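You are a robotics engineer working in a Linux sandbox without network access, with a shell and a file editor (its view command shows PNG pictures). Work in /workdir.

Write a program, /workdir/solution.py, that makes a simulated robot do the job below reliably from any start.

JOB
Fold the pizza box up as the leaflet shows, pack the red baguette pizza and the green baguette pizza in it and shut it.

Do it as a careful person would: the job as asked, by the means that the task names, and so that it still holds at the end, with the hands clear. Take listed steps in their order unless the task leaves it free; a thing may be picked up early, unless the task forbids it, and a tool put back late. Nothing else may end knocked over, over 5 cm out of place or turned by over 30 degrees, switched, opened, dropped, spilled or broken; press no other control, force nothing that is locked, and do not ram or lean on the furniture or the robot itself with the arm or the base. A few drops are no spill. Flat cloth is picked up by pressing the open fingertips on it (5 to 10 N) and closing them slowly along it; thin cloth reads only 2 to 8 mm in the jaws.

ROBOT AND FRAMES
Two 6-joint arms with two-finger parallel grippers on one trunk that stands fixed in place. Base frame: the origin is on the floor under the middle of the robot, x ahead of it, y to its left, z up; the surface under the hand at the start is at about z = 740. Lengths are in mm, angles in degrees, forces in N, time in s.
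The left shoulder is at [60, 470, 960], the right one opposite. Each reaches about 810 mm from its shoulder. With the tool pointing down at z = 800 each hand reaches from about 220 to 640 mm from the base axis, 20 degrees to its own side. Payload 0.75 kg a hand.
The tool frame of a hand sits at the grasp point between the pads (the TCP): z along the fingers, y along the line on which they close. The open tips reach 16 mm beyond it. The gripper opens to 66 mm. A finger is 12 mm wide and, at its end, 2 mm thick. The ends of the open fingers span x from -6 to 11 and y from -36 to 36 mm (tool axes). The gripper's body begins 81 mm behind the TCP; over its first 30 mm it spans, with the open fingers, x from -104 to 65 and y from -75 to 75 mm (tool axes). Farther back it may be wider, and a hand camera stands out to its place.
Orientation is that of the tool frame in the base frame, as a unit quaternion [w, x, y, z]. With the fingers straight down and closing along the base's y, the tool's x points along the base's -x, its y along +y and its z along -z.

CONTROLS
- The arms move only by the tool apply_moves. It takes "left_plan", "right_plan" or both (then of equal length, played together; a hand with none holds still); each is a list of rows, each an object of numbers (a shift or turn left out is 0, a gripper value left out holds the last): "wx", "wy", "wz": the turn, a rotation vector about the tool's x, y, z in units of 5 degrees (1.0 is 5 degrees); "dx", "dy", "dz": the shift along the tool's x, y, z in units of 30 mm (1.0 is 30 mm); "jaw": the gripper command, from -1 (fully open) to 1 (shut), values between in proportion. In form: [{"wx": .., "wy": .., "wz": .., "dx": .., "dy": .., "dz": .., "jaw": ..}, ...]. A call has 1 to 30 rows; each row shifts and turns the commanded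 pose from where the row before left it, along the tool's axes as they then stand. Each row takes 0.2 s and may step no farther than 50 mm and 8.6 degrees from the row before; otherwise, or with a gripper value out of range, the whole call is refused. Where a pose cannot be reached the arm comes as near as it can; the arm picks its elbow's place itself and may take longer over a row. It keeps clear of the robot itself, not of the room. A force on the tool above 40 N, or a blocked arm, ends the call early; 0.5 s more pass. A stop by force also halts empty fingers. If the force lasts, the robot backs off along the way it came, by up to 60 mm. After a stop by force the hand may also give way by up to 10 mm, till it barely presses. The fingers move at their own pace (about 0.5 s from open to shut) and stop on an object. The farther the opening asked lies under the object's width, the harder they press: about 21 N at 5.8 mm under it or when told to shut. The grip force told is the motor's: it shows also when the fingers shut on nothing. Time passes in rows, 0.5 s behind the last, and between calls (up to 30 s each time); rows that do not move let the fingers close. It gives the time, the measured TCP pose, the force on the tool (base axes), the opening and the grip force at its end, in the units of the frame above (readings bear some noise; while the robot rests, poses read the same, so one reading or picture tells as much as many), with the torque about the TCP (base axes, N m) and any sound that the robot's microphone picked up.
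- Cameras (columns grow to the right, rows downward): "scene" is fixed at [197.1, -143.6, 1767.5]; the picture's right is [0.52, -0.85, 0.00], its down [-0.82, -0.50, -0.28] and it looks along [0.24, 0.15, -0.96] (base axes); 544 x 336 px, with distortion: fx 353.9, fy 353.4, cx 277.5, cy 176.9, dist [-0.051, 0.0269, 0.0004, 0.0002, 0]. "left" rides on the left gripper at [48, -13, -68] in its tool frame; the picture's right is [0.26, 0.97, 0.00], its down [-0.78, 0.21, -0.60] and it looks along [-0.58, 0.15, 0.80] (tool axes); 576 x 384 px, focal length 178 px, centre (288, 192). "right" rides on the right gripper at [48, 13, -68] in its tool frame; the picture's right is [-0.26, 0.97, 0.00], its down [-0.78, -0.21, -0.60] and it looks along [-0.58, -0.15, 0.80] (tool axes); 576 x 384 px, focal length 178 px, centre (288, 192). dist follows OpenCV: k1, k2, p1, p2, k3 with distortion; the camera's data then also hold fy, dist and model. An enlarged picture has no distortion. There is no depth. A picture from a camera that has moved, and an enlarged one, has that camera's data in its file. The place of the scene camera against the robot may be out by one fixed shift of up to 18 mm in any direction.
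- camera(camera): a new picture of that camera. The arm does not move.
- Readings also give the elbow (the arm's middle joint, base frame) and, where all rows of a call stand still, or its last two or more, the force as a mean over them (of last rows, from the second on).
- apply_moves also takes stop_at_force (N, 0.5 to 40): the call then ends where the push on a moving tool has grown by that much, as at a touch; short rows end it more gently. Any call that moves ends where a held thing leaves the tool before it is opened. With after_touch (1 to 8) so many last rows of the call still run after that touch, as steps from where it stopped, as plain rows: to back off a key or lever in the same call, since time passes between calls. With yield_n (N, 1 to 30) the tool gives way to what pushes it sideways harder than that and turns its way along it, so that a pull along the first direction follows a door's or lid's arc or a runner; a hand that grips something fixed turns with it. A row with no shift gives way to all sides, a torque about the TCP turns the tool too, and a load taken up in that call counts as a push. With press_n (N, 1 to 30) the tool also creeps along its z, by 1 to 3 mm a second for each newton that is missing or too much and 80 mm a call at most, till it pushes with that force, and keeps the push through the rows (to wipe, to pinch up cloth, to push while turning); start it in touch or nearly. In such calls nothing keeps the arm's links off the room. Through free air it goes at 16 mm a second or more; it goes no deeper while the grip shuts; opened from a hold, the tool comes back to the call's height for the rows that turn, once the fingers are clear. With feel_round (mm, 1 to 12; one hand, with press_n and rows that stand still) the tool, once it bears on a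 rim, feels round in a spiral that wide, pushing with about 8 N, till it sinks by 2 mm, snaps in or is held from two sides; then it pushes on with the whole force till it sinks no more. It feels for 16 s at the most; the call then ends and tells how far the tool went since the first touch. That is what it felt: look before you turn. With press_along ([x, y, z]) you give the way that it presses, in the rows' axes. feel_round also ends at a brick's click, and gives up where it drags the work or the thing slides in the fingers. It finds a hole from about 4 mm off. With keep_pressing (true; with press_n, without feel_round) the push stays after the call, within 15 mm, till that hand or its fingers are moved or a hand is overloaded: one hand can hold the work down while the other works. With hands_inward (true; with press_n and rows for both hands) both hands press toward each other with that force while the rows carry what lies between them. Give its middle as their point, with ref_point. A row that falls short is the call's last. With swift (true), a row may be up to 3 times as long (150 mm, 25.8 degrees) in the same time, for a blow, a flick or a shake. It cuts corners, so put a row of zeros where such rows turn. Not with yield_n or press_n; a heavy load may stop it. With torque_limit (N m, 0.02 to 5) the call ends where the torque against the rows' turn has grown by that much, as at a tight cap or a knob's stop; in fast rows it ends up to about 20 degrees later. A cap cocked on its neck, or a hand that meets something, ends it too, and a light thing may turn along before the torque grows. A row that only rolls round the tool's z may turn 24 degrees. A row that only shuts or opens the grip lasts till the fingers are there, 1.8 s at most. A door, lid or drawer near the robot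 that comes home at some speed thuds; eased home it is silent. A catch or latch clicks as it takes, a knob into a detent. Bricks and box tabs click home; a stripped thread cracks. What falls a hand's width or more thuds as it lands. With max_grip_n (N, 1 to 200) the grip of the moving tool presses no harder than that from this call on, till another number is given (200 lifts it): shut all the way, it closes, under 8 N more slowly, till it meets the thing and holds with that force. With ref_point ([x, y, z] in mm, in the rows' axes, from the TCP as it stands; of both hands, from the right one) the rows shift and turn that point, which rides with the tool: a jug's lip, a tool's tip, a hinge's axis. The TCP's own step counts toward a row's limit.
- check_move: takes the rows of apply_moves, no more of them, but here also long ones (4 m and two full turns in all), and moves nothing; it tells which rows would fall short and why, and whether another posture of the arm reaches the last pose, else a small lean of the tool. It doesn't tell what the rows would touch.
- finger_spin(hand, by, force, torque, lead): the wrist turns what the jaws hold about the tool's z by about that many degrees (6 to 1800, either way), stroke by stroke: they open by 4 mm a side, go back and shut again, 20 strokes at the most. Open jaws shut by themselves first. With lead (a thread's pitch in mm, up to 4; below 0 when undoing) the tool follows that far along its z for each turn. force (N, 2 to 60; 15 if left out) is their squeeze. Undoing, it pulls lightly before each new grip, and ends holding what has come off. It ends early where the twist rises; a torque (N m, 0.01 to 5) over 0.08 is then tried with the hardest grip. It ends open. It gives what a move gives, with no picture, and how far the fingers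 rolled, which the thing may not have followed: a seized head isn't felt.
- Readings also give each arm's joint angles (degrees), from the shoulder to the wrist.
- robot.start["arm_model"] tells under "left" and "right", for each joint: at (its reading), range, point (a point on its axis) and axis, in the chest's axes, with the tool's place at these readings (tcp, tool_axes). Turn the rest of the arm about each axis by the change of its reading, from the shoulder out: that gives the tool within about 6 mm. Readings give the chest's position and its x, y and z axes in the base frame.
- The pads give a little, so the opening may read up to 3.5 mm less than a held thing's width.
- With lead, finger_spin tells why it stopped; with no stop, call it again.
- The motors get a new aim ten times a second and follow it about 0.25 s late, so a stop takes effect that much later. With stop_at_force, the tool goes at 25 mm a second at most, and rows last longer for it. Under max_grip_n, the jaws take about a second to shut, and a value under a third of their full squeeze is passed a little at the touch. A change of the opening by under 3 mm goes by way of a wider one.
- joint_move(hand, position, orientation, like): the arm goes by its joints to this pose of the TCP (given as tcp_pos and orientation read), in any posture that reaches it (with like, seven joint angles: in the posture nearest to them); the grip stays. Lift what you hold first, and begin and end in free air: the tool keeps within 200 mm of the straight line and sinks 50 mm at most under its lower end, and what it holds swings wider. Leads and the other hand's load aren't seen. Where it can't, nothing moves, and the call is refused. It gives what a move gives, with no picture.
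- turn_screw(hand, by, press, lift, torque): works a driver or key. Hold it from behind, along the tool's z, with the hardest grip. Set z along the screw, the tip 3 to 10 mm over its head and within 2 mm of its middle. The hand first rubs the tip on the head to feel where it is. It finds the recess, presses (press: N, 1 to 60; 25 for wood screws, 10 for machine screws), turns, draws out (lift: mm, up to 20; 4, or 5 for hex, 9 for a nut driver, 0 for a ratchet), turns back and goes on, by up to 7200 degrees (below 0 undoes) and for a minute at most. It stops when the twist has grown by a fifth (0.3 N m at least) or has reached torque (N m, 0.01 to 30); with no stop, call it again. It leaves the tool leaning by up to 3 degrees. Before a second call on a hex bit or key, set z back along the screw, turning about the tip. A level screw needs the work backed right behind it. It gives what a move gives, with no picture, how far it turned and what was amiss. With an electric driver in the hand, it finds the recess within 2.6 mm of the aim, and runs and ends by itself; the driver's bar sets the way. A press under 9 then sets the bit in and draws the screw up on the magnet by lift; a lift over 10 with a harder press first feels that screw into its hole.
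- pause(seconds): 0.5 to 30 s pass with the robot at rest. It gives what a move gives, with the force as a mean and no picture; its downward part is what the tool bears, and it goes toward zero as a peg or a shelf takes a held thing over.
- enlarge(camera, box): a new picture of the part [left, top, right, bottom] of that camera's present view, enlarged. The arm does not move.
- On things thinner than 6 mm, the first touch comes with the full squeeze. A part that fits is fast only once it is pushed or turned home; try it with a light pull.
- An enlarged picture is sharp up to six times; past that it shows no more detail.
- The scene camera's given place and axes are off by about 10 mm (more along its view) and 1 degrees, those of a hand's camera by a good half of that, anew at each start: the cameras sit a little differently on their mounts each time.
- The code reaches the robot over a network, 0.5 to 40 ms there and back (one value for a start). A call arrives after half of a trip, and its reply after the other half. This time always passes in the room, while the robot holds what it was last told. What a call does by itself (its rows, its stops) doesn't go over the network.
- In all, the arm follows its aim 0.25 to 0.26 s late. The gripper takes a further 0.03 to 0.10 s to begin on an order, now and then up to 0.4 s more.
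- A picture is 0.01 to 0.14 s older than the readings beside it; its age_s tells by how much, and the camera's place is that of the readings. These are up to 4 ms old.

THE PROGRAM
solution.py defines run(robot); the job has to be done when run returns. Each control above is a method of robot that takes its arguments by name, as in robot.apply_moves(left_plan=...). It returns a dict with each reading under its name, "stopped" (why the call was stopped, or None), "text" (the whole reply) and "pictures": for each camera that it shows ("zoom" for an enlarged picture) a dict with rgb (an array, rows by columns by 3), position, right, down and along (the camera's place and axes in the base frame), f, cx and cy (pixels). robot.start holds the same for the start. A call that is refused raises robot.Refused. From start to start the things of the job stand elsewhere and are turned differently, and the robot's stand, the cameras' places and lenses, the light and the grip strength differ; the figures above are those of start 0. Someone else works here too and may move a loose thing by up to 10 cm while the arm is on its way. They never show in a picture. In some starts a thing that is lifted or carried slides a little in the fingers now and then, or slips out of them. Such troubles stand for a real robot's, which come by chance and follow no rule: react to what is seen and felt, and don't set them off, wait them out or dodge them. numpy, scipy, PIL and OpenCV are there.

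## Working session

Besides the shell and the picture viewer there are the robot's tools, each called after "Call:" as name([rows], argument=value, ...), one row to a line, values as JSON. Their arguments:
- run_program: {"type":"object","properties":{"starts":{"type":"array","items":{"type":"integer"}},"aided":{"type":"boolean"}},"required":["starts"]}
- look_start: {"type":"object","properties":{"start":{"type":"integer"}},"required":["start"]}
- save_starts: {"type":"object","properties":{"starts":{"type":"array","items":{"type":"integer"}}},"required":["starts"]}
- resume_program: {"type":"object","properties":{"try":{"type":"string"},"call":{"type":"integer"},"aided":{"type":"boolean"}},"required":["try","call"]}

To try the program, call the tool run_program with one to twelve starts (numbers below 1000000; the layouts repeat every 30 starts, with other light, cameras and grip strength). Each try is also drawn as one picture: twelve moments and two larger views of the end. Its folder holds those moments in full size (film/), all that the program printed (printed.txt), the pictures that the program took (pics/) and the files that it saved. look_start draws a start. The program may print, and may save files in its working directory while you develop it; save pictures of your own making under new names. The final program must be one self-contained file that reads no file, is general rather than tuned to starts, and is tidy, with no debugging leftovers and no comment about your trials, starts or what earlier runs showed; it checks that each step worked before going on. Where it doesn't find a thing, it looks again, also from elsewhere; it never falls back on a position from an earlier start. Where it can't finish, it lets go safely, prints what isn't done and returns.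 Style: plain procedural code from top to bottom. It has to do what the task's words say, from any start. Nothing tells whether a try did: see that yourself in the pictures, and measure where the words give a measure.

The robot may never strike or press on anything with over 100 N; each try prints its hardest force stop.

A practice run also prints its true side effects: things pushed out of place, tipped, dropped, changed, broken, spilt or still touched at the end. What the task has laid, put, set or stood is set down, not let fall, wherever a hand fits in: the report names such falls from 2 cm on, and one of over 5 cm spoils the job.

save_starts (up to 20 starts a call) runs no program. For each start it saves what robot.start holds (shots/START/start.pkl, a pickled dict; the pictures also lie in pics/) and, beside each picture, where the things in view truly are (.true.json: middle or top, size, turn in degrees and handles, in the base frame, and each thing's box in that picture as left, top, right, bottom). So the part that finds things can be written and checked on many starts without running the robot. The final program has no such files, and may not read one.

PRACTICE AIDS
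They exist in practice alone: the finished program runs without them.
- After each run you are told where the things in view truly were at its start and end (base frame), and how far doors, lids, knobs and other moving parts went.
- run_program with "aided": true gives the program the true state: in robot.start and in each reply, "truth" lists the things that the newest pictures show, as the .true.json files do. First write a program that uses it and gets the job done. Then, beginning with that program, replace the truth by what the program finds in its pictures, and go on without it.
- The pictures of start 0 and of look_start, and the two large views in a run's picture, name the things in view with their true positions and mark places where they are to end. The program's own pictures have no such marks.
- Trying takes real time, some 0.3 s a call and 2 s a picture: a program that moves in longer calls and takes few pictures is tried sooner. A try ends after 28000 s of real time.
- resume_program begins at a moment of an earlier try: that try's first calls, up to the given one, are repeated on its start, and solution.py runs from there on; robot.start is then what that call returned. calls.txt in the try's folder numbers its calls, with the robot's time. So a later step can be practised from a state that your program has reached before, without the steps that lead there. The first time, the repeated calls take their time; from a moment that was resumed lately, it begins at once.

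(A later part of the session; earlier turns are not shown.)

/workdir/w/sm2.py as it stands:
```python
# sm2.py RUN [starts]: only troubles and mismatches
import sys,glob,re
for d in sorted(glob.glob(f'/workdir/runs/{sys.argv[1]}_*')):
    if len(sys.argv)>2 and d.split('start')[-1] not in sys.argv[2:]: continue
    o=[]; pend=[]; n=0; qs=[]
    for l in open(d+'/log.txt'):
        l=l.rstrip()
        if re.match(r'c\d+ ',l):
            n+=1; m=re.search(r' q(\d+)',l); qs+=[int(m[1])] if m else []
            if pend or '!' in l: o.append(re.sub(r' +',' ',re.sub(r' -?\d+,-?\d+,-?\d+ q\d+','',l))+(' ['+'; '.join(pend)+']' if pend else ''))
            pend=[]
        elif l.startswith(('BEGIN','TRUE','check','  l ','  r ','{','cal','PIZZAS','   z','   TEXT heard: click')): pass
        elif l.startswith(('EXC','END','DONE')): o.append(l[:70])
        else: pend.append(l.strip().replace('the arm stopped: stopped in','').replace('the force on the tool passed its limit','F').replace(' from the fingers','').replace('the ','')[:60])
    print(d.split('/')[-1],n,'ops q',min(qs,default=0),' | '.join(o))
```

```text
truly, parts that move: pizza box left side turns from 90 (shut) to 0 (open) degrees: 0 at the start, 0 to 152.7 on the way, 90.7 at the end; pizza box left front ear turns from 90 (shut) to 0 (open) degrees: -0 at the start, -44.9 to 151.8 on the way, 89.6 at the end; pizza box left back ear turns from 90 (shut) to 0 (open) degrees: 0 at the start, -45.3 to 155.3 on the way, 89.5 at the end; pizza box inner wall turns from 90 (shut) to 0 (open) degrees: -0 at the start, -0.1 to 109.5 on the way, 91.9 at the end; pizza box front wall turns from 90 (shut) to 0 (open) degrees: -0 at the start, -0.2 to 90.5 on the way, 89.5 at the end; pizza box wall top turns from 90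 (shut) to 0 (open) degrees: -0 at the start, -0.1 to 97.4 on the way, 87.4 at the end; pizza box back wall turns from 90 (shut) to 0 (open) degrees: -0 at the start, -1.9 to 90.5 on the way, 87.7 at the end; pizza box right side turns from 90 (shut) to 0 (open) degrees: 0 at the start, 0 to 150.8 on the way, 91.3 at the end
DONE
END 2255s cpu 148 sim 1697.9 calls 893

start 80: the program ran to its end; ended at 1763 s after 885 calls; force stops 1, the hardest at 40 N; side effects: none; picture: runs/095_start80/film.png
truly, at the start (base frame, mm): pizza box middle [514.0, 245.0, 741.0], turned -17.0 degrees; red baguette pizza middle [394.0, -65.0, 761.0], turned 96.0 degrees; pizza box inside top [515.0, 246.0, 743.0], turned -17.0 degrees; green baguette pizza middle [398.0, -133.0, 761.0], turned 91.0 degrees; serving board middle [396.0, -99.0, 746.0], turned 93.0 degrees; pizza box left side middle [401.0, 279.0, 741.0], turned to 0.0 degrees (shut 90.0, open 0.0); pizza box left front ear middle [366.0, 161.0, 741.0], turned to -0.0 degrees (shut 90.0, open 0.0); pizza box front wall middle [479.0, 127.0, 741.0], turned to -0.0 degrees (shut 90.0, open 0.0); pizza box inner wall middle [462.0, 70.0, 741.0], turned to -0.0 degrees (shut 90.0, open 0.0); pizza box wall top middle [470.0, 98.0, 741.0], turned to -0.0 degrees (shut 90.0, open 0.0); pizza box left back ear middle [436.0, 396.0, 741.0], turned to 0.0 degrees (shut 90.0, open 0.0); pizza box back wall middle [549.0, 363.0, 741.0], turned to -0.0 degrees (shut 90.0, open 0.0); pizza box right side middle [627.0, 211.0, 741.0], turned to 0.0 degrees (shut 90.0, open 0.0); pizza box right front ear middle [592.0, 94.0, 741.0], turned to -0.0 degrees (shut 90.0, open 0.0); red napkin middle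 [386.0, -352.0, 757.0], its own corners [[403.0, -422.0, 741.0], [484.0, -327.0, 764.0], [423.0, -228.0, 741.0], [308.0, -362.0, 741.0]], 34% lying open; pizza box left lid wing middle [481.0, 510.0, 741.0], turned to 0.0 degrees (shut 90.0, open 0.0)
truly, at the end (base frame, mm): pizza box middle [409.0, 78.0, 741.0], turned -12.0 degrees; pizza box inside top [409.0, 80.0, 743.0], turned -12.0 degrees; red napkin middle [386.0, -352.0, 757.0], its own corners [[403.0, -422.0, 741.0], [484.0, -327.0, 764.0], [423.0, -228.0, 741.0], [308.0, -362.0, 741.0]], 34% lying open; brown pot lid middle [441.0, 702.0, 747.0], turned 90.0 degrees; brown pot lid middle [441.0, 790.0, 747.0], turned 90.0 degrees; blue pot lid middle [536.0, 702.0, 747.0], turned 90.0 degrees; red pot lid middle [536.0, 790.0, 747.0], turned 90.0 degrees; serving board middle [396.0, -107.0, 746.0], turned 89.0 degrees; yellow dish cloth middle [615.0, -353.0, 754.0], its own corners [[714.0, -354.0, 751.0], [663.0, -315.0, 741.0], [511.0, -327.0, 741.0], [634.0, -466.0, 742.0]], 37% lying open
truly, parts that move: pizza box left side turns from 90 (shut) to 0 (open) degrees: 0 at the start, 0 to 156 on the way, 89.7 at the end; pizza box left front ear turns from 90 (shut) to 0 (open) degrees: -0 at the start, -55.5 to 146.6 on the way, 89.6 at the end; pizza box front wall turns from 90 (shut) to 0 (open) degrees: -0 at the start, -0.2 to 90.5 on the way, 89.5 at the end; pizza box inner wall turns from 90 (shut) to 0 (open) degrees: -0 at the start, -0.1 to 109.3 on the way, 90.6 at the end; pizza box wall top turns from 90 (shut) to 0 (open) degrees: -0 at the start, -0.3 to 97.4 on the way, 88.7 at the end; pizza box left back ear turns from 90 (shut) to 0 (open) degrees: 0 at the start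, -55.8 to 156.3 on the way, 89.5 at the end; pizza box back wall turns from 90 (shut) to 0 (open) degrees: -0 at the start, -1.1 to 90.5 on the way, 87.7 at the end; pizza box right side turns from 90 (shut) to 0 (open) degrees: 0 at the start, 0 to 156.6 on the way, 89.7 at the end
DONE
END 2326s cpu 226 sim 1763.3 calls 885

start 81: the program ran to its end; ended at 1626 s after 831 calls; force stops 0; side effects: none; picture: runs/095_start81/film.png
truly, at the start (base frame, mm): pizza box middle [494.0, 181.0, 741.0], turned -18.0 degrees; red baguette pizza middle [501.0, -133.0, 761.0], turned 103.0 degrees; pizza box inside top [494.0, 183.0, 743.0], turned -18.0 degrees; green baguette pizza middle [513.0, -200.0, 761.0], turned 98.0 degrees; pizza box left side middle [381.0, 219.0, 741.0], turned to 0.0 degrees (shut 90.0, open 0.0); pizza box left front ear middle [343.0, 102.0, 741.0], turned to -0.0 degrees (shut 90.0, open 0.0); pizza box front wall middle [455.0, 64.0, 741.0], turned to -0.0 degrees (shut 90.0, open 0.0); pizza box wall top middle [445.0, 36.0, 741.0], turned to -0.0 degrees (shut 90.0, open 0.0); pizza box left back ear middle [420.0, 335.0, 741.0], turned to 0.0 degrees (shut 90.0, open 0.0); pizza box inner wall middle [436.0, 8.0, 741.0], turned to -0.0 degrees (shut 90.0, open 0.0); pizza box back wall middle [533.0, 298.0, 741.0], turned to -0.0 degrees (shut 90.0, open 0.0); pizza box right side middle [606.0, 144.0, 741.0], turned to 0.0 degrees (shut 90.0, open 0.0); pizza box right front ear middle [567.0, 28.0, 741.0], turned to -0.0 degrees (shut 90.0, open 0.0); pizza box right back ear middle [644.0, 260.0, 741.0], turned to 0.0 degrees (shut 90.0, open 0.0); pizza box left lid wing middle [469.0, 448.0,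 741.0], turned to 0.0 degrees (shut 90.0, open 0.0); pizza box lid middle [570.0, 410.0, 741.0], turned to 0.0 degrees (shut 90.0, open 0.0)
truly, at the end (base frame, mm): pizza box middle [418.0, 86.0, 741.0], turned 1.0 degrees; red baguette pizza middle [501.0, -133.0, 761.0], turned 103.0 degrees; pizza box inside top [418.0, 87.0, 743.0], turned 1.0 degrees; green baguette pizza middle [513.0, -200.0, 761.0], turned 98.0 degrees; pizza box lid flap middle [413.0, 342.0, 929.0], turned to 61.4 degrees (shut 90.0, open 0.0); pizza box lid middle [414.0, 286.0, 842.0], turned to 8.0 degrees (shut 90.0, open 0.0); pizza box left lid wing middle [327.0, 272.0, 858.0], turned to 88.3 degrees (shut 90.0, open 0.0); pizza box right lid wing middle [501.0, 275.0, 858.0], turned to 91.0 degrees (shut 90.0, open 0.0); red napkin middle [336.0, -402.0, 757.0], its own corners [[353.0, -472.0, 741.0], [434.0, -377.0, 764.0], [373.0, -279.0, 741.0], [257.0, -412.0, 741.0]], 34% lying open; yellow dish cloth middle [564.0, -403.0, 754.0], its own corners [[664.0, -404.0, 751.0], [613.0, -365.0, 741.0], [461.0, -377.0, 741.0], [583.0, -517.0, 742.0]], 37% lying open; pizza box back wall middle [416.0, 203.0, 758.0], turned to 38.8 degrees (shut 90.0, open 0.0); pizza box left back ear middle [354.0, 180.0, 768.0], turned to 86.1 degrees (shut 90.0, open 0.0); pizza box right back ear middle [479.0, 175.0, 768.0], turned to 98.9 degrees (shut 90.0, open 0.0); brown pot lid middle [391.0, 652.0, 747.0], turned 90.0 degrees; blue pot lid middle [486.0, 652.0, 747.0], turned 90.0 degrees; pizza box left side middle [326.0, 84.0, 768.0], turned to 89.6 degrees (shut 90.0, open 0.0)
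truly, parts that move: pizza box left side turns from 90 (shut) to 0 (open) degrees: 0 at the start, 0 to 151.9 on the way, 89.6 at the end; pizza box left front ear turns from 90 (shut) to 0 (open) degrees: -0 at the start, -41 to 153.5 on the way, 89.6 at the end; pizza box front wall turns from 90 (shut) to 0 (open) degrees: -0 at the start, -0.8 to 90.5 on the way, 89.5 at the end; pizza box wall top turns from 90 (shut) to 0 (open) degrees: -0 at the start, -0.2 to 97.2 on the way, 91 at the end; pizza box left back ear turns from 90 (shut) to 0 (open) degrees: 0 at the start, -41.4 to 148.2 on the way, 86.1 at the end; pizza box inner wall turns from 90 (shut) to 0 (open) degrees: -0 at the start, -0.1 to 109.6 on the way, 88.2 at the end; pizza box back wall turns from 90 (shut) to 0 (open) degrees: -0 at the start, -1.7 to 90.5 on the way, 38.8 at the end; pizza box right side turns from 90 (shut) to 0 (open) degrees: 0 at the start, 0 to 157.1 on the way, 89.9 at the end
EXC Trouble('the green pizza is not to be seen') [('pack_pizzas', 2113), ('until', 596), ('all_packed', 2240), ('all_packed', 2104), ('find_pizza', 1039)]
END 2308s cpu 255 sim 1625.2 calls 831

start 82: the program ran to its end; ended at 1589 s after 860 calls; force stops 0; side effects: none; picture: runs/095_start82/film.png
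truly, at the start (base frame, mm): pizza box middle [382.0, 96.0, 741.0], turned 2.0 degrees; red baguette pizza middle [612.0, -184.0, 761.0], turned -52.0 degrees; pizza box inside top [382.0, 98.0, 743.0], turned 2.0 degrees; green baguette pizza middle [573.0, -129.0, 761.0], turned -57.0 degrees; pizza box left back ear middle [260.0, 215.0, 741.0], turned to 0.0 degrees (shut 90.0, open 0.0); pizza box left side middle [264.0, 92.0, 741.0], turned to -0.0 degrees (shut 90.0, open 0.0); pizza box back wall middle [378.0, 219.0, 741.0], turned to -0.0 degrees (shut 90.0, open 0.0); pizza box left lid wing middle [267.0, 337.0, 741.0], turned to 0.0 degrees (shut 90.0, open 0.0); pizza box lid middle [375.0, 337.0, 741.0], turned to 0.0 degrees (shut 90.0, open 0.0); pizza box right back ear middle [496.0, 222.0, 741.0], turned to 0.0 degrees (shut 90.0, open 0.0); pizza box right side middle [500.0, 99.0, 741.0], turned to 0.0 degrees (shut 90.0, open 0.0); pizza box left front ear middle [267.0, -30.0, 741.0], turned to -0.0 degrees (shut 90.0, open 0.0); pizza box front wall middle [385.0, -27.0, 741.0], turned to -0.0 degrees (shut 90.0, open 0.0); pizza box wall top middle [386.0, -57.0, 741.0], turned to -0.0 degrees (shut 90.0, open 0.0); pizza box right lid wing middle [483.0, 344.0, 741.0], turned to 0.0 degrees (shut 90.0, open 0.0); red napkin middle [386.0, -402.0, 757.0], its own corners [[403.0, -472.0, 741.0], [484.0, -377.0, 764.0], [423.0, -279.0, 741.0], [307.0, -412.0, 741.0]], 34% lying open
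truly, at the end (base frame, mm): pizza box middle [407.0, 89.0, 741.0], turned 1.0 degrees; red baguette pizza middle [441.0, 95.0, 752.0], turned 1.0 degrees; pizza box inside top [407.0, 90.0, 743.0], turned 1.0 degrees; green baguette pizza middle [376.0, 85.0, 752.0], turned 2.0 degrees; red napkin middle [386.0, -402.0, 757.0], its own corners [[403.0, -472.0, 741.0], [484.0, -377.0, 764.0], [423.0, -279.0, 741.0], [307.0, -412.0, 741.0]], 34% lying open; pizza box back wall middle [405.0, 186.0, 768.0], turned to 88.3 degrees (shut 90.0, open 0.0); pizza box right back ear middle [467.0, 184.0, 768.0], turned to 89.6 degrees (shut 90.0, open 0.0); pizza box left back ear middle [342.0, 181.0, 768.0], turned to 89.5 degrees (shut 90.0, open 0.0); brown pot lid middle [441.0, 652.0, 747.0], turned 90.0 degrees; pizza box lid middle [407.0, 95.0, 791.0], turned to 93.6 degrees (shut 90.0, open 0.0); blue pot lid middle [536.0, 652.0, 747.0], turned 90.0 degrees; pizza box right lid wing middle [495.0, 94.0, 770.0], turned to 88.1 degrees (shut 90.0, open 0.0); pizza box left lid wing middle [319.0, 90.0, 770.0], turned to 88.1 degrees (shut 90.0, open 0.0); pizza box right side middle [499.0, 91.0, 768.0], turned to 89.6 degrees (shut 90.0, open 0.0); pizza box left side middle [315.0, 87.0, 768.0], turned to 89.6 degrees (shut 90.0, open 0.0); yellow dish cloth middle [614.0, -403.0, 754.0], its own corners [[714.0, -404.0, 751.0], [663.0, -365.0, 741.0], [511.0, -377.0, 741.0], [633.0, -517.0, 742.0]], 37% lying open
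truly, parts that move: pizza box left back ear turns from 90 (shut) to 0 (open) degrees: 0 at the start, -9.5 to 150.3 on the way, 89.5 at the end; pizza box left side turns from 90 (shut) to 0 (open) degrees: -0 at the start, -0 to 140.5 on the way, 89.6 at the end; pizza box back wall turns from 90 (shut) to 0 (open) degrees: -0 at the start, -0.8 to 90.5 on the way, 88.3 at the end; pizza box left lid wing turns from 90 (shut) to 0 (open) degrees: 0 at the start, 0 to 158.7 on the way, 88.1 at the end; pizza box lid turns from 90 (shut) to 0 (open) degrees: 0 at the start, -1.6 to 93.6 on the way, 93.6 at the end; pizza box right back ear turns from 90 (shut) to 0 (open) degrees: 0 at the start, -47.6 to 163.3 on the way, 89.6 at the end; pizza box right side turns from 90 (shut) to 0 (open) degrees: 0 at the start, 0 to 153.9 on the way, 89.6 at the end; pizza box left front ear turns from 90 (shut) to 0 (open) degrees: -0 at the start, -9.3 to 143.9 on the way, 89.6 at the end
DONE
END 2217s cpu 178 sim 1589.1 calls 860

start 66: the program ran to its end; ended at 1955 s after 986 calls; force stops 0; side effects: none; picture: runs/095_start66/film.png
truly, at the start (base frame, mm): pizza box middle [484.0, 218.0, 741.0], turned -5.0 degrees; red baguette pizza middle [408.0, -108.0, 761.0], turned 5.0 degrees; pizza box inside top [484.0, 220.0, 743.0], turned -5.0 degrees; green baguette pizza middle [340.0, -110.0, 761.0], turned 0.0 degrees; pizza box left side middle [366.0, 228.0, 741.0], turned to 0.0 degrees (shut 90.0, open 0.0); serving board middle [374.0, -109.0, 746.0], turned 2.0 degrees; pizza box left back ear middle [377.0, 350.0, 741.0], turned to 0.0 degrees (shut 90.0, open 0.0); pizza box left front ear middle [356.0, 106.0, 741.0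], turned to -0.0 degrees (shut 90.0, open 0.0); pizza box back wall middle [495.0, 341.0, 741.0], turned to -0.0 degrees (shut 90.0, open 0.0); pizza box front wall middle [473.0, 95.0, 741.0], turned to -0.0 degrees (shut 90.0, open 0.0); pizza box wall top middle [471.0, 65.0, 741.0], turned to -0.0 degrees (shut 90.0, open 0.0); pizza box inner wall middle [468.0, 36.0, 741.0], turned to -0.0 degrees (shut 90.0, open 0.0); pizza box left lid wing middle [398.0, 471.0, 741.0], turned to 0.0 degrees (shut 90.0, open 0.0); pizza box right side middle [602.0, 208.0, 741.0], turned to 0.0 degrees (shut 90.0, open 0.0); red napkin middle [386.0, -352.0, 757.0], its own corners [[403.0, -422.0, 741.0], [484.0, -327.0, 764.0], [423.0, -228.0, 741.0], [308.0, -362.0, 741.0]], 34% lying open; pizza box lid middle [505.0, 458.0, 741.0], turned to 0.0 degrees (shut 90.0, open 0.0)
truly, at the end (base frame, mm): pizza box middle [347.0, 123.0, 741.0], turned -16.0 degrees; green baguette pizza middle [380.0, 129.0, 752.0], turned -16.0 degrees; red napkin middle [386.0, -352.0, 757.0], its own corners [[403.0, -422.0, 741.0], [484.0, -327.0, 764.0], [423.0, -228.0, 741.0], [308.0, -362.0, 741.0]], 34% lying open; pizza box back wall middle [375.0, 216.0, 768.0], turned to 88.6 degrees (shut 90.0, open 0.0); brown pot lid middle [441.0, 702.0, 747.0], turned 90.0 degrees; pizza box left lid wing middle [264.0, 151.0, 770.0], turned to 88.4 degrees (shut 90.0, open 0.0); pizza box left side middle [259.0, 149.0, 768.0], turned to 89.5 degrees (shut 90.0, open 0.0); serving board middle [374.0, -109.0, 746.0], turned 2.0 degrees; pizza box lid middle [349.0, 129.0, 791.0], turned to 93.5 degrees (shut 90.0, open 0.0); yellow dish cloth middle [615.0, -353.0, 754.0], its own corners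 [[714.0, -354.0, 751.0], [663.0, -315.0, 741.0], [511.0, -327.0, 741.0], [634.0, -466.0, 742.0]], 37% lying open; blue pot lid middle [536.0, 702.0, 747.0], turned 90.0 degrees; brown pot lid middle [441.0, 790.0, 747.0], turned 90.0 degrees
truly, parts that move: pizza box left side turns from 90 (shut) to 0 (open) degrees: 0 at the start, 0 to 149.5 on the way, 89.5 at the end; pizza box left back ear turns from 90 (shut) to 0 (open) degrees: 0 at the start, -33.1 to 158.3 on the way, 89.5 at the end; pizza box left front ear turns from 90 (shut) to 0 (open) degrees: -0 at the start, -32.7 to 152.5 on the way, 89.6 at the end; pizza box back wall turns from 90 (shut) to 0 (open) degrees: -0 at the start, -0.7 to 90.5 on the way, 88.6 at the end; pizza box front wall turns from 90 (shut) to 0 (open) degrees: -0 at the start, -0.2 to 90.8 on the way, 89.5 at the end; pizza box wall top turns from 90 (shut) to 0 (open) degrees: -0 at the start, -0.1 to 96.6 on the way, 89.3 at the end; pizza box inner wall turns from 90 (shut) to 0 (open) degrees: -0 at the start, -0 to 109.6 on the way, 89.9 at the end; pizza box left lid wing turns from 90 (shut) to 0 (open) degrees: 0 at the start, 0 to 158.4 on the way, 88.4 at the end
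DONE
END 2670s cpu 313 sim 1955.2 calls 986

start 69: the program ran to its end; ended at 1673 s after 856 calls; force stops 0; side effects: none; picture: runs/095_start69/film.png
truly, at the start (base frame, mm): pizza box middle [494.0, 224.0, 741.0], turned 12.0 degrees; red baguette pizza middle [402.0, -87.0, 761.0], turned 88.0 degrees; pizza box inside top [493.0, 226.0, 743.0], turned 12.0 degrees; green baguette pizza middle [396.0, -155.0, 761.0], turned 83.0 degrees; pizza box left side middle [378.0, 200.0, 741.0], turned to 0.0 degrees (shut 90.0, open 0.0); pizza box left back ear middle [353.0, 319.0, 741.0], turned to 0.0 degrees (shut 90.0, open 0.0); pizza box back wall middle [468.0, 345.0, 741.0], turned to -0.0 degrees (shut 90.0, open 0.0); pizza box left front ear middle [404.0, 80.0, 741.0], turned to -0.0 degrees (shut 90.0, open 0.0); pizza box left lid wing middle [337.0, 441.0, 741.0], turned to 0.0 degrees (shut 90.0, open 0.0); pizza box front wall middle [520.0, 104.0, 741.0], turned to -0.0 degrees (shut 90.0, open 0.0); serving board middle [399.0, -121.0, 746.0], turned 85.0 degrees; pizza box lid middle [443.0, 460.0, 741.0], turned to 0.0 degrees (shut 90.0, open 0.0); pizza box right side middle [609.0, 249.0, 741.0], turned to 0.0 degrees (shut 90.0, open 0.0); pizza box right back ear middle [584.0, 369.0, 741.0], turned to 0.0 degrees (shut 90.0, open 0.0); pizza box wall top middle [526.0, 75.0, 741.0], turned to -0.0 degrees (shut 90.0, open 0.0); pizza box inner wall middle [532.0, 46.0, 741.0], turned to -0.0 degrees (shut 90.0, open 0.0)
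truly, at the end (base frame, mm): pizza box middle [411.0, 84.0, 741.0], turned -9.0 degrees; red baguette pizza middle [380.0, 92.0, 752.0], turned -9.0 degrees; pizza box inside top [411.0, 85.0, 743.0], turned -9.0 degrees; green baguette pizza middle [444.0, 88.0, 752.0], turned -9.0 degrees; red napkin middle [386.0, -352.0, 757.0], its own corners [[403.0, -422.0, 741.0], [484.0, -327.0, 764.0], [423.0, -228.0, 741.0], [308.0, -362.0, 741.0]], 34% lying open; brown pot lid middle [441.0, 702.0, 747.0], turned 90.0 degrees; brown pot lid middle [441.0, 790.0, 747.0], turned 90.0 degrees; serving board middle [399.0, -121.0, 746.0], turned 85.0 degrees; blue pot lid middle [536.0, 702.0, 747.0], turned 90.0 degrees; yellow dish cloth middle [615.0, -353.0, 754.0], its own corners [[714.0, -354.0, 751.0], [663.0, -315.0, 741.0], [511.0, -327.0, 741.0], [634.0, -466.0, 742.0]], 37% lying open; red pot lid middle [536.0, 790.0, 747.0], turned 90.0 degrees; pizza box left back ear middle [363.0, 183.0, 768.0], turned to 94.1 degrees (shut 90.0, open 0.0)
truly, parts that move: pizza box left side turns from 90 (shut) to 0 (open) degrees: 0 at the start, 0 to 149.3 on the way, 89.7 at the end; pizza box left back ear turns from 90 (shut) to 0 (open) degrees: 0 at the start, -32.4 to 166.8 on the way, 94.1 at the end; pizza box back wall turns from 90 (shut) to 0 (open) degrees: -0 at the start, -1.1 to 90.6 on the way, 88.6 at the end; pizza box left front ear turns from 90 (shut) to 0 (open) degrees: -0 at the start, -31.9 to 158.8 on the way, 89.6 at the end; pizza box left lid wing turns from 90 (shut) to 0 (open) degrees: 0 at the start, 0 to 156.5 on the way, 90.1 at the end; pizza box front wall turns from 90 (shut) to 0 (open) degrees: -0 at the start, -0.2 to 90.6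 on the way, 89.5 at the end; pizza box lid turns from 90 (shut) to 0 (open) degrees: 0 at the start, -1.4 to 93.3 on the way, 93.3 at the end; pizza box right side turns from 90 (shut) to 0 (open) degrees: 0 at the start, 0 to 154.2 on the way, 89.7 at the end
DONE
END 2254s cpu 197 sim 1672.5 calls 856

start 72: the program ran to its end; ended at 1790 s after 948 calls; force stops 0; side effects: none; picture: runs/095_start72/film.png
truly, at the start (base frame, mm): pizza box middle [377.0, 116.0, 741.0], turned -8.0 degrees; red baguette pizza middle [392.0, -172.0, 761.0], turned 84.0 degrees; pizza box inside top [377.0, 118.0, 743.0], turned -8.0 degrees; green baguette pizza middle [381.0, -239.0, 761.0], turned 79.0 degrees; pizza box left side middle [260.0, 133.0, 741.0], turned to -0.0 degrees (shut 90.0, open 0.0); pizza box back wall middle [395.0, 238.0, 741.0], turned to -0.0 degrees (shut 90.0, open 0.0); pizza box left back ear middle [278.0, 254.0, 741.0], turned to 0.0 degrees (shut 90.0, open 0.0); pizza box inner wall middle [351.0, -65.0, 741.0], turned to -0.0 degrees (shut 90.0, open 0.0); pizza box front wall middle [360.0, -6.0, 741.0], turned to -0.0 degrees (shut 90.0, open 0.0); serving board middle [387.0, -205.0, 746.0], turned 81.0 degrees; pizza box left front ear middle [243.0, 11.0, 741.0], turned to -0.0 degrees (shut 90.0, open 0.0); pizza box wall top middle [355.0, -36.0, 741.0], turned to -0.0 degrees (shut 90.0, open 0.0); pizza box right side middle [494.0, 99.0, 741.0], turned to 0.0 degrees (shut 90.0, open 0.0); pizza box right back ear middle [511.0, 220.0, 741.0], turned to 0.0 degrees (shut 90.0, open 0.0); pizza box right front ear middle [477.0, -22.0, 741.0], turned to -0.0 degrees (shut 90.0, open 0.0); pizza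 box lid middle [411.0, 355.0, 741.0], turned to 0.0 degrees (shut 90.0, open 0.0)
truly, at the end (base frame, mm): pizza box middle [397.0, 89.0, 741.0], turned 2.0 degrees; red baguette pizza middle [429.0, 99.0, 752.0], turned 4.0 degrees; pizza box inside top [397.0, 91.0, 743.0], turned 2.0 degrees; green baguette pizza middle [367.0, 87.0, 752.0], turned 2.0 degrees; red napkin middle [386.0, -452.0, 757.0], its own corners [[403.0, -522.0, 741.0], [484.0, -427.0, 764.0], [423.0, -329.0, 741.0], [307.0, -462.0, 741.0]], 34% lying open; serving board middle [387.0, -205.0, 746.0], turned 81.0 degrees; pizza box back wall middle [394.0, 187.0, 768.0], turned to 88.0 degrees (shut 90.0, open 0.0); pizza box right back ear middle [456.0, 185.0, 768.0], turned to 89.5 degrees (shut 90.0, open 0.0); brown pot lid middle [441.0, 602.0, 747.0], turned 90.0 degrees; blue pot lid middle [536.0, 602.0, 747.0], turned 90.0 degrees; pizza box lid middle [397.0, 96.0, 792.0], turned to 93.8 degrees (shut 90.0, open 0.0); yellow dish cloth middle [614.0, -453.0, 754.0], its own corners [[714.0, -454.0, 751.0], [663.0, -415.0, 741.0], [511.0, -427.0, 741.0], [633.0, -567.0, 742.0]], 37% lying open; pizza box right lid wing middle [484.0, 96.0, 771.0], turned to 89.0 degrees (shut 90.0, open 0.0); pizza box left lid wing middle [309.0, 90.0, 771.0], turned to 88.2 degrees (shut 90.0, open 0.0); pizza box right side middle [489.0, 92.0, 768.0], turned to 89.6 degrees (shut 90.0, open 0.0)
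truly, parts that move: pizza box left side turns from 90 (shut) to 0 (open) degrees: -0 at the start, -0 to 150.8 on the way, 89.6 at the end; pizza box back wall turns from 90 (shut) to 0 (open) degrees: -0 at the start, -1.4 to 90.5 on the way, 88 at the end; pizza box left back ear turns from 90 (shut) to 0 (open) degrees: 0 at the start, -37.8 to 154.6 on the way, 90 at the end; pizza box inner wall turns from 90 (shut) to 0 (open) degrees: -0 at the start, -0.1 to 109.6 on the way, 91.3 at the end; pizza box front wall turns from 90 (shut) to 0 (open) degrees: -0 at the start, -0.5 to 90.5 on the way, 89.5 at the end; pizza box left front ear turns from 90 (shut) to 0 (open) degrees: -0 at the start, -37.3 to 149.4 on the way, 89.6 at the end; pizza box wall top turns from 90 (shut) to 0 (open) degrees: -0 at the start, -0.5 to 97.5 on the way, 87.9 at the end; pizza box right side turns from 90 (shut) to 0 (open) degrees: 0 at the start, 0 to 151.4 on the way, 89.6 at the end
DONE
END 2443s cpu 187 sim 1790.4 calls 948
```

```bash
cd /workdir; python3 w/sm2.py 095 2>&1 | cut -c1-260 | head -90; echo; awk '/BEGIN.*lid *$/{n++} {a[NR]=$0} END{}' runs/095_start75/log.txt; grep -n "BEGIN" runs/095_start75/log.txt | tail -12
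```

```text
095_start66 46 ops q 77 c114 lift fs l12 fs=10 [STOP 129 row 3 (left hand): held thing left tool] | c136 lift fs l10 fs=22 !fs:28/22 | c155 lift fs l10 fs=58 [STOP 165 row 4 (left hand): held thing left tool; STOP 169 row 1 (left hand): held thing left tool; S
095_start69 39 ops q 73 c105 bend fs l12 fs=60 [STOP 110 row 8 (left hand): held thing left tool] | c125 lift ns l12 ns=10 [STOP 139 row 3 (left hand): held thing left tool] | c176 bend ns l12 ns=63 [STOP 181 row 10 (left hand): held thing left tool] | c194 ov
095_start72 43 ops q 79 c104 bend fs l12 fs=61 [STOP 109 row 6 (left hand): held thing left tool] | c122 drag l11 [STOP 127 row 6 (left hand): held thing left tool] | c136 lift ns l8 ns=9 [STOP 152 row 4 (left hand): held thing left tool] | c176 bend ns l12 ns
095_start74 47 ops q 77 c50 lift fs l12 fs=9 [STOP 64 row 4 (left hand): held thing left tool] | c88 bend fs l12 fs=59 [STOP 93 row 10 (left hand): held thing left tool; STOP 96 row 4 (left hand): held thing left tool] | c122 lift ns l12 ns=11 [STOP 138 row 3 
095_start75 43 ops q 68 c49 lift fs l12 fs=13 [STOP 64 row 3 (left hand): held thing left tool] | c105 drag l12 [STOP 110 row 6 (left hand): held thing left tool] | c119 lift ns l12 ns=10 [STOP 134 row 3 (left hand): held thing left tool] | c158 bend ns l12 ns
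095_start76 38 ops q 76 c50 lift fs l12 fs=13 [STOP 64 row 4 (left hand): held thing left tool] | c88 bend fs l12 fs=60 [STOP 93 row 12 (left hand): held thing left tool] | c106 lift ns l11 ns=7 [STOP 122 row 3 (left hand): held thing left tool] | c165 overfol
095_start77 45 ops q 83 c112 lift ns l12 ns=8 [STOP 128 row 3 (left hand): held thing left tool] | c152 bend ns l12 ns=27 [STOP 160 row 3 (left hand): held thing left tool; bend: near side slipped] | c168 lift ns l9 ns=52 [STOP 176 row 2 (left hand): held thin
095_start78 41 ops q 71 c103 drag l12 [STOP 108 row 6 (left hand): held thing left tool] | c154 bend ns l12 ns=58 [STOP 159 row 14 (left hand): held thing left tool] | c197 overfold ns l11 ns=89 nfe=-30 nbe=-31 [STOP 216 row 3 (left hand): held thing left tool
095_start79 39 ops q 72 c50 lift ns l12 ns=9 [STOP 66 row 3 (left hand): held thing left tool] | c90 bend ns l12 ns=63 [STOP 95 row 12 (left hand): held thing left tool] | c496 overfold fw l10 fw=91 [STOP 513 row 3 (left hand): held thing left tool] | c558 ben
095_start80 41 ops q 77 c49 lift ns l12 [STOP 60 row 1 (left hand): 40 N at 40 N (readings; lift:  row 1 (left hand): F at 40 N (readings are from after] | c68 lift ns l12 ns=8 [STOP 83 row 3 (left hand): held thing left tool] | c125 bend ns l12 ns=58 [STOP 13
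095_start81 37 ops q 58 c103 bend ns l12 ns=61 [STOP 108 row 12 (left hand): held thing left tool] | c123 drag l12 [STOP 128 row 6 (left hand): held thing left tool] | c137 lift fs l12 fs=9 [STOP 152 row 3 (left hand): held thing left tool] | c450 wall r7 F=92
095_start82 39 ops q 82 c51 lift fs l11 [lift: far side slipped] | c106 bend fs l12 fs=62 [STOP 111 row 12 (left hand): held thing left tool; STOP 114 row 2 (left hand): held thing left tool] | c138 lift ns l12 ns=8 [STOP 153 row 3 (left hand): held thing left

370:BEGIN 690 lift flap
382:BEGIN 708 bend flap
391:BEGIN 725 lid
402:BEGIN 754 lid
414:BEGIN 779 pack red
424:BEGIN 803 drag 
429:BEGIN 814 pack green
439:BEGIN 838 lid
460:BEGIN 879 lid
469:BEGIN 904 lid
475:BEGIN 920 lid
480:BEGIN 931 lid
```

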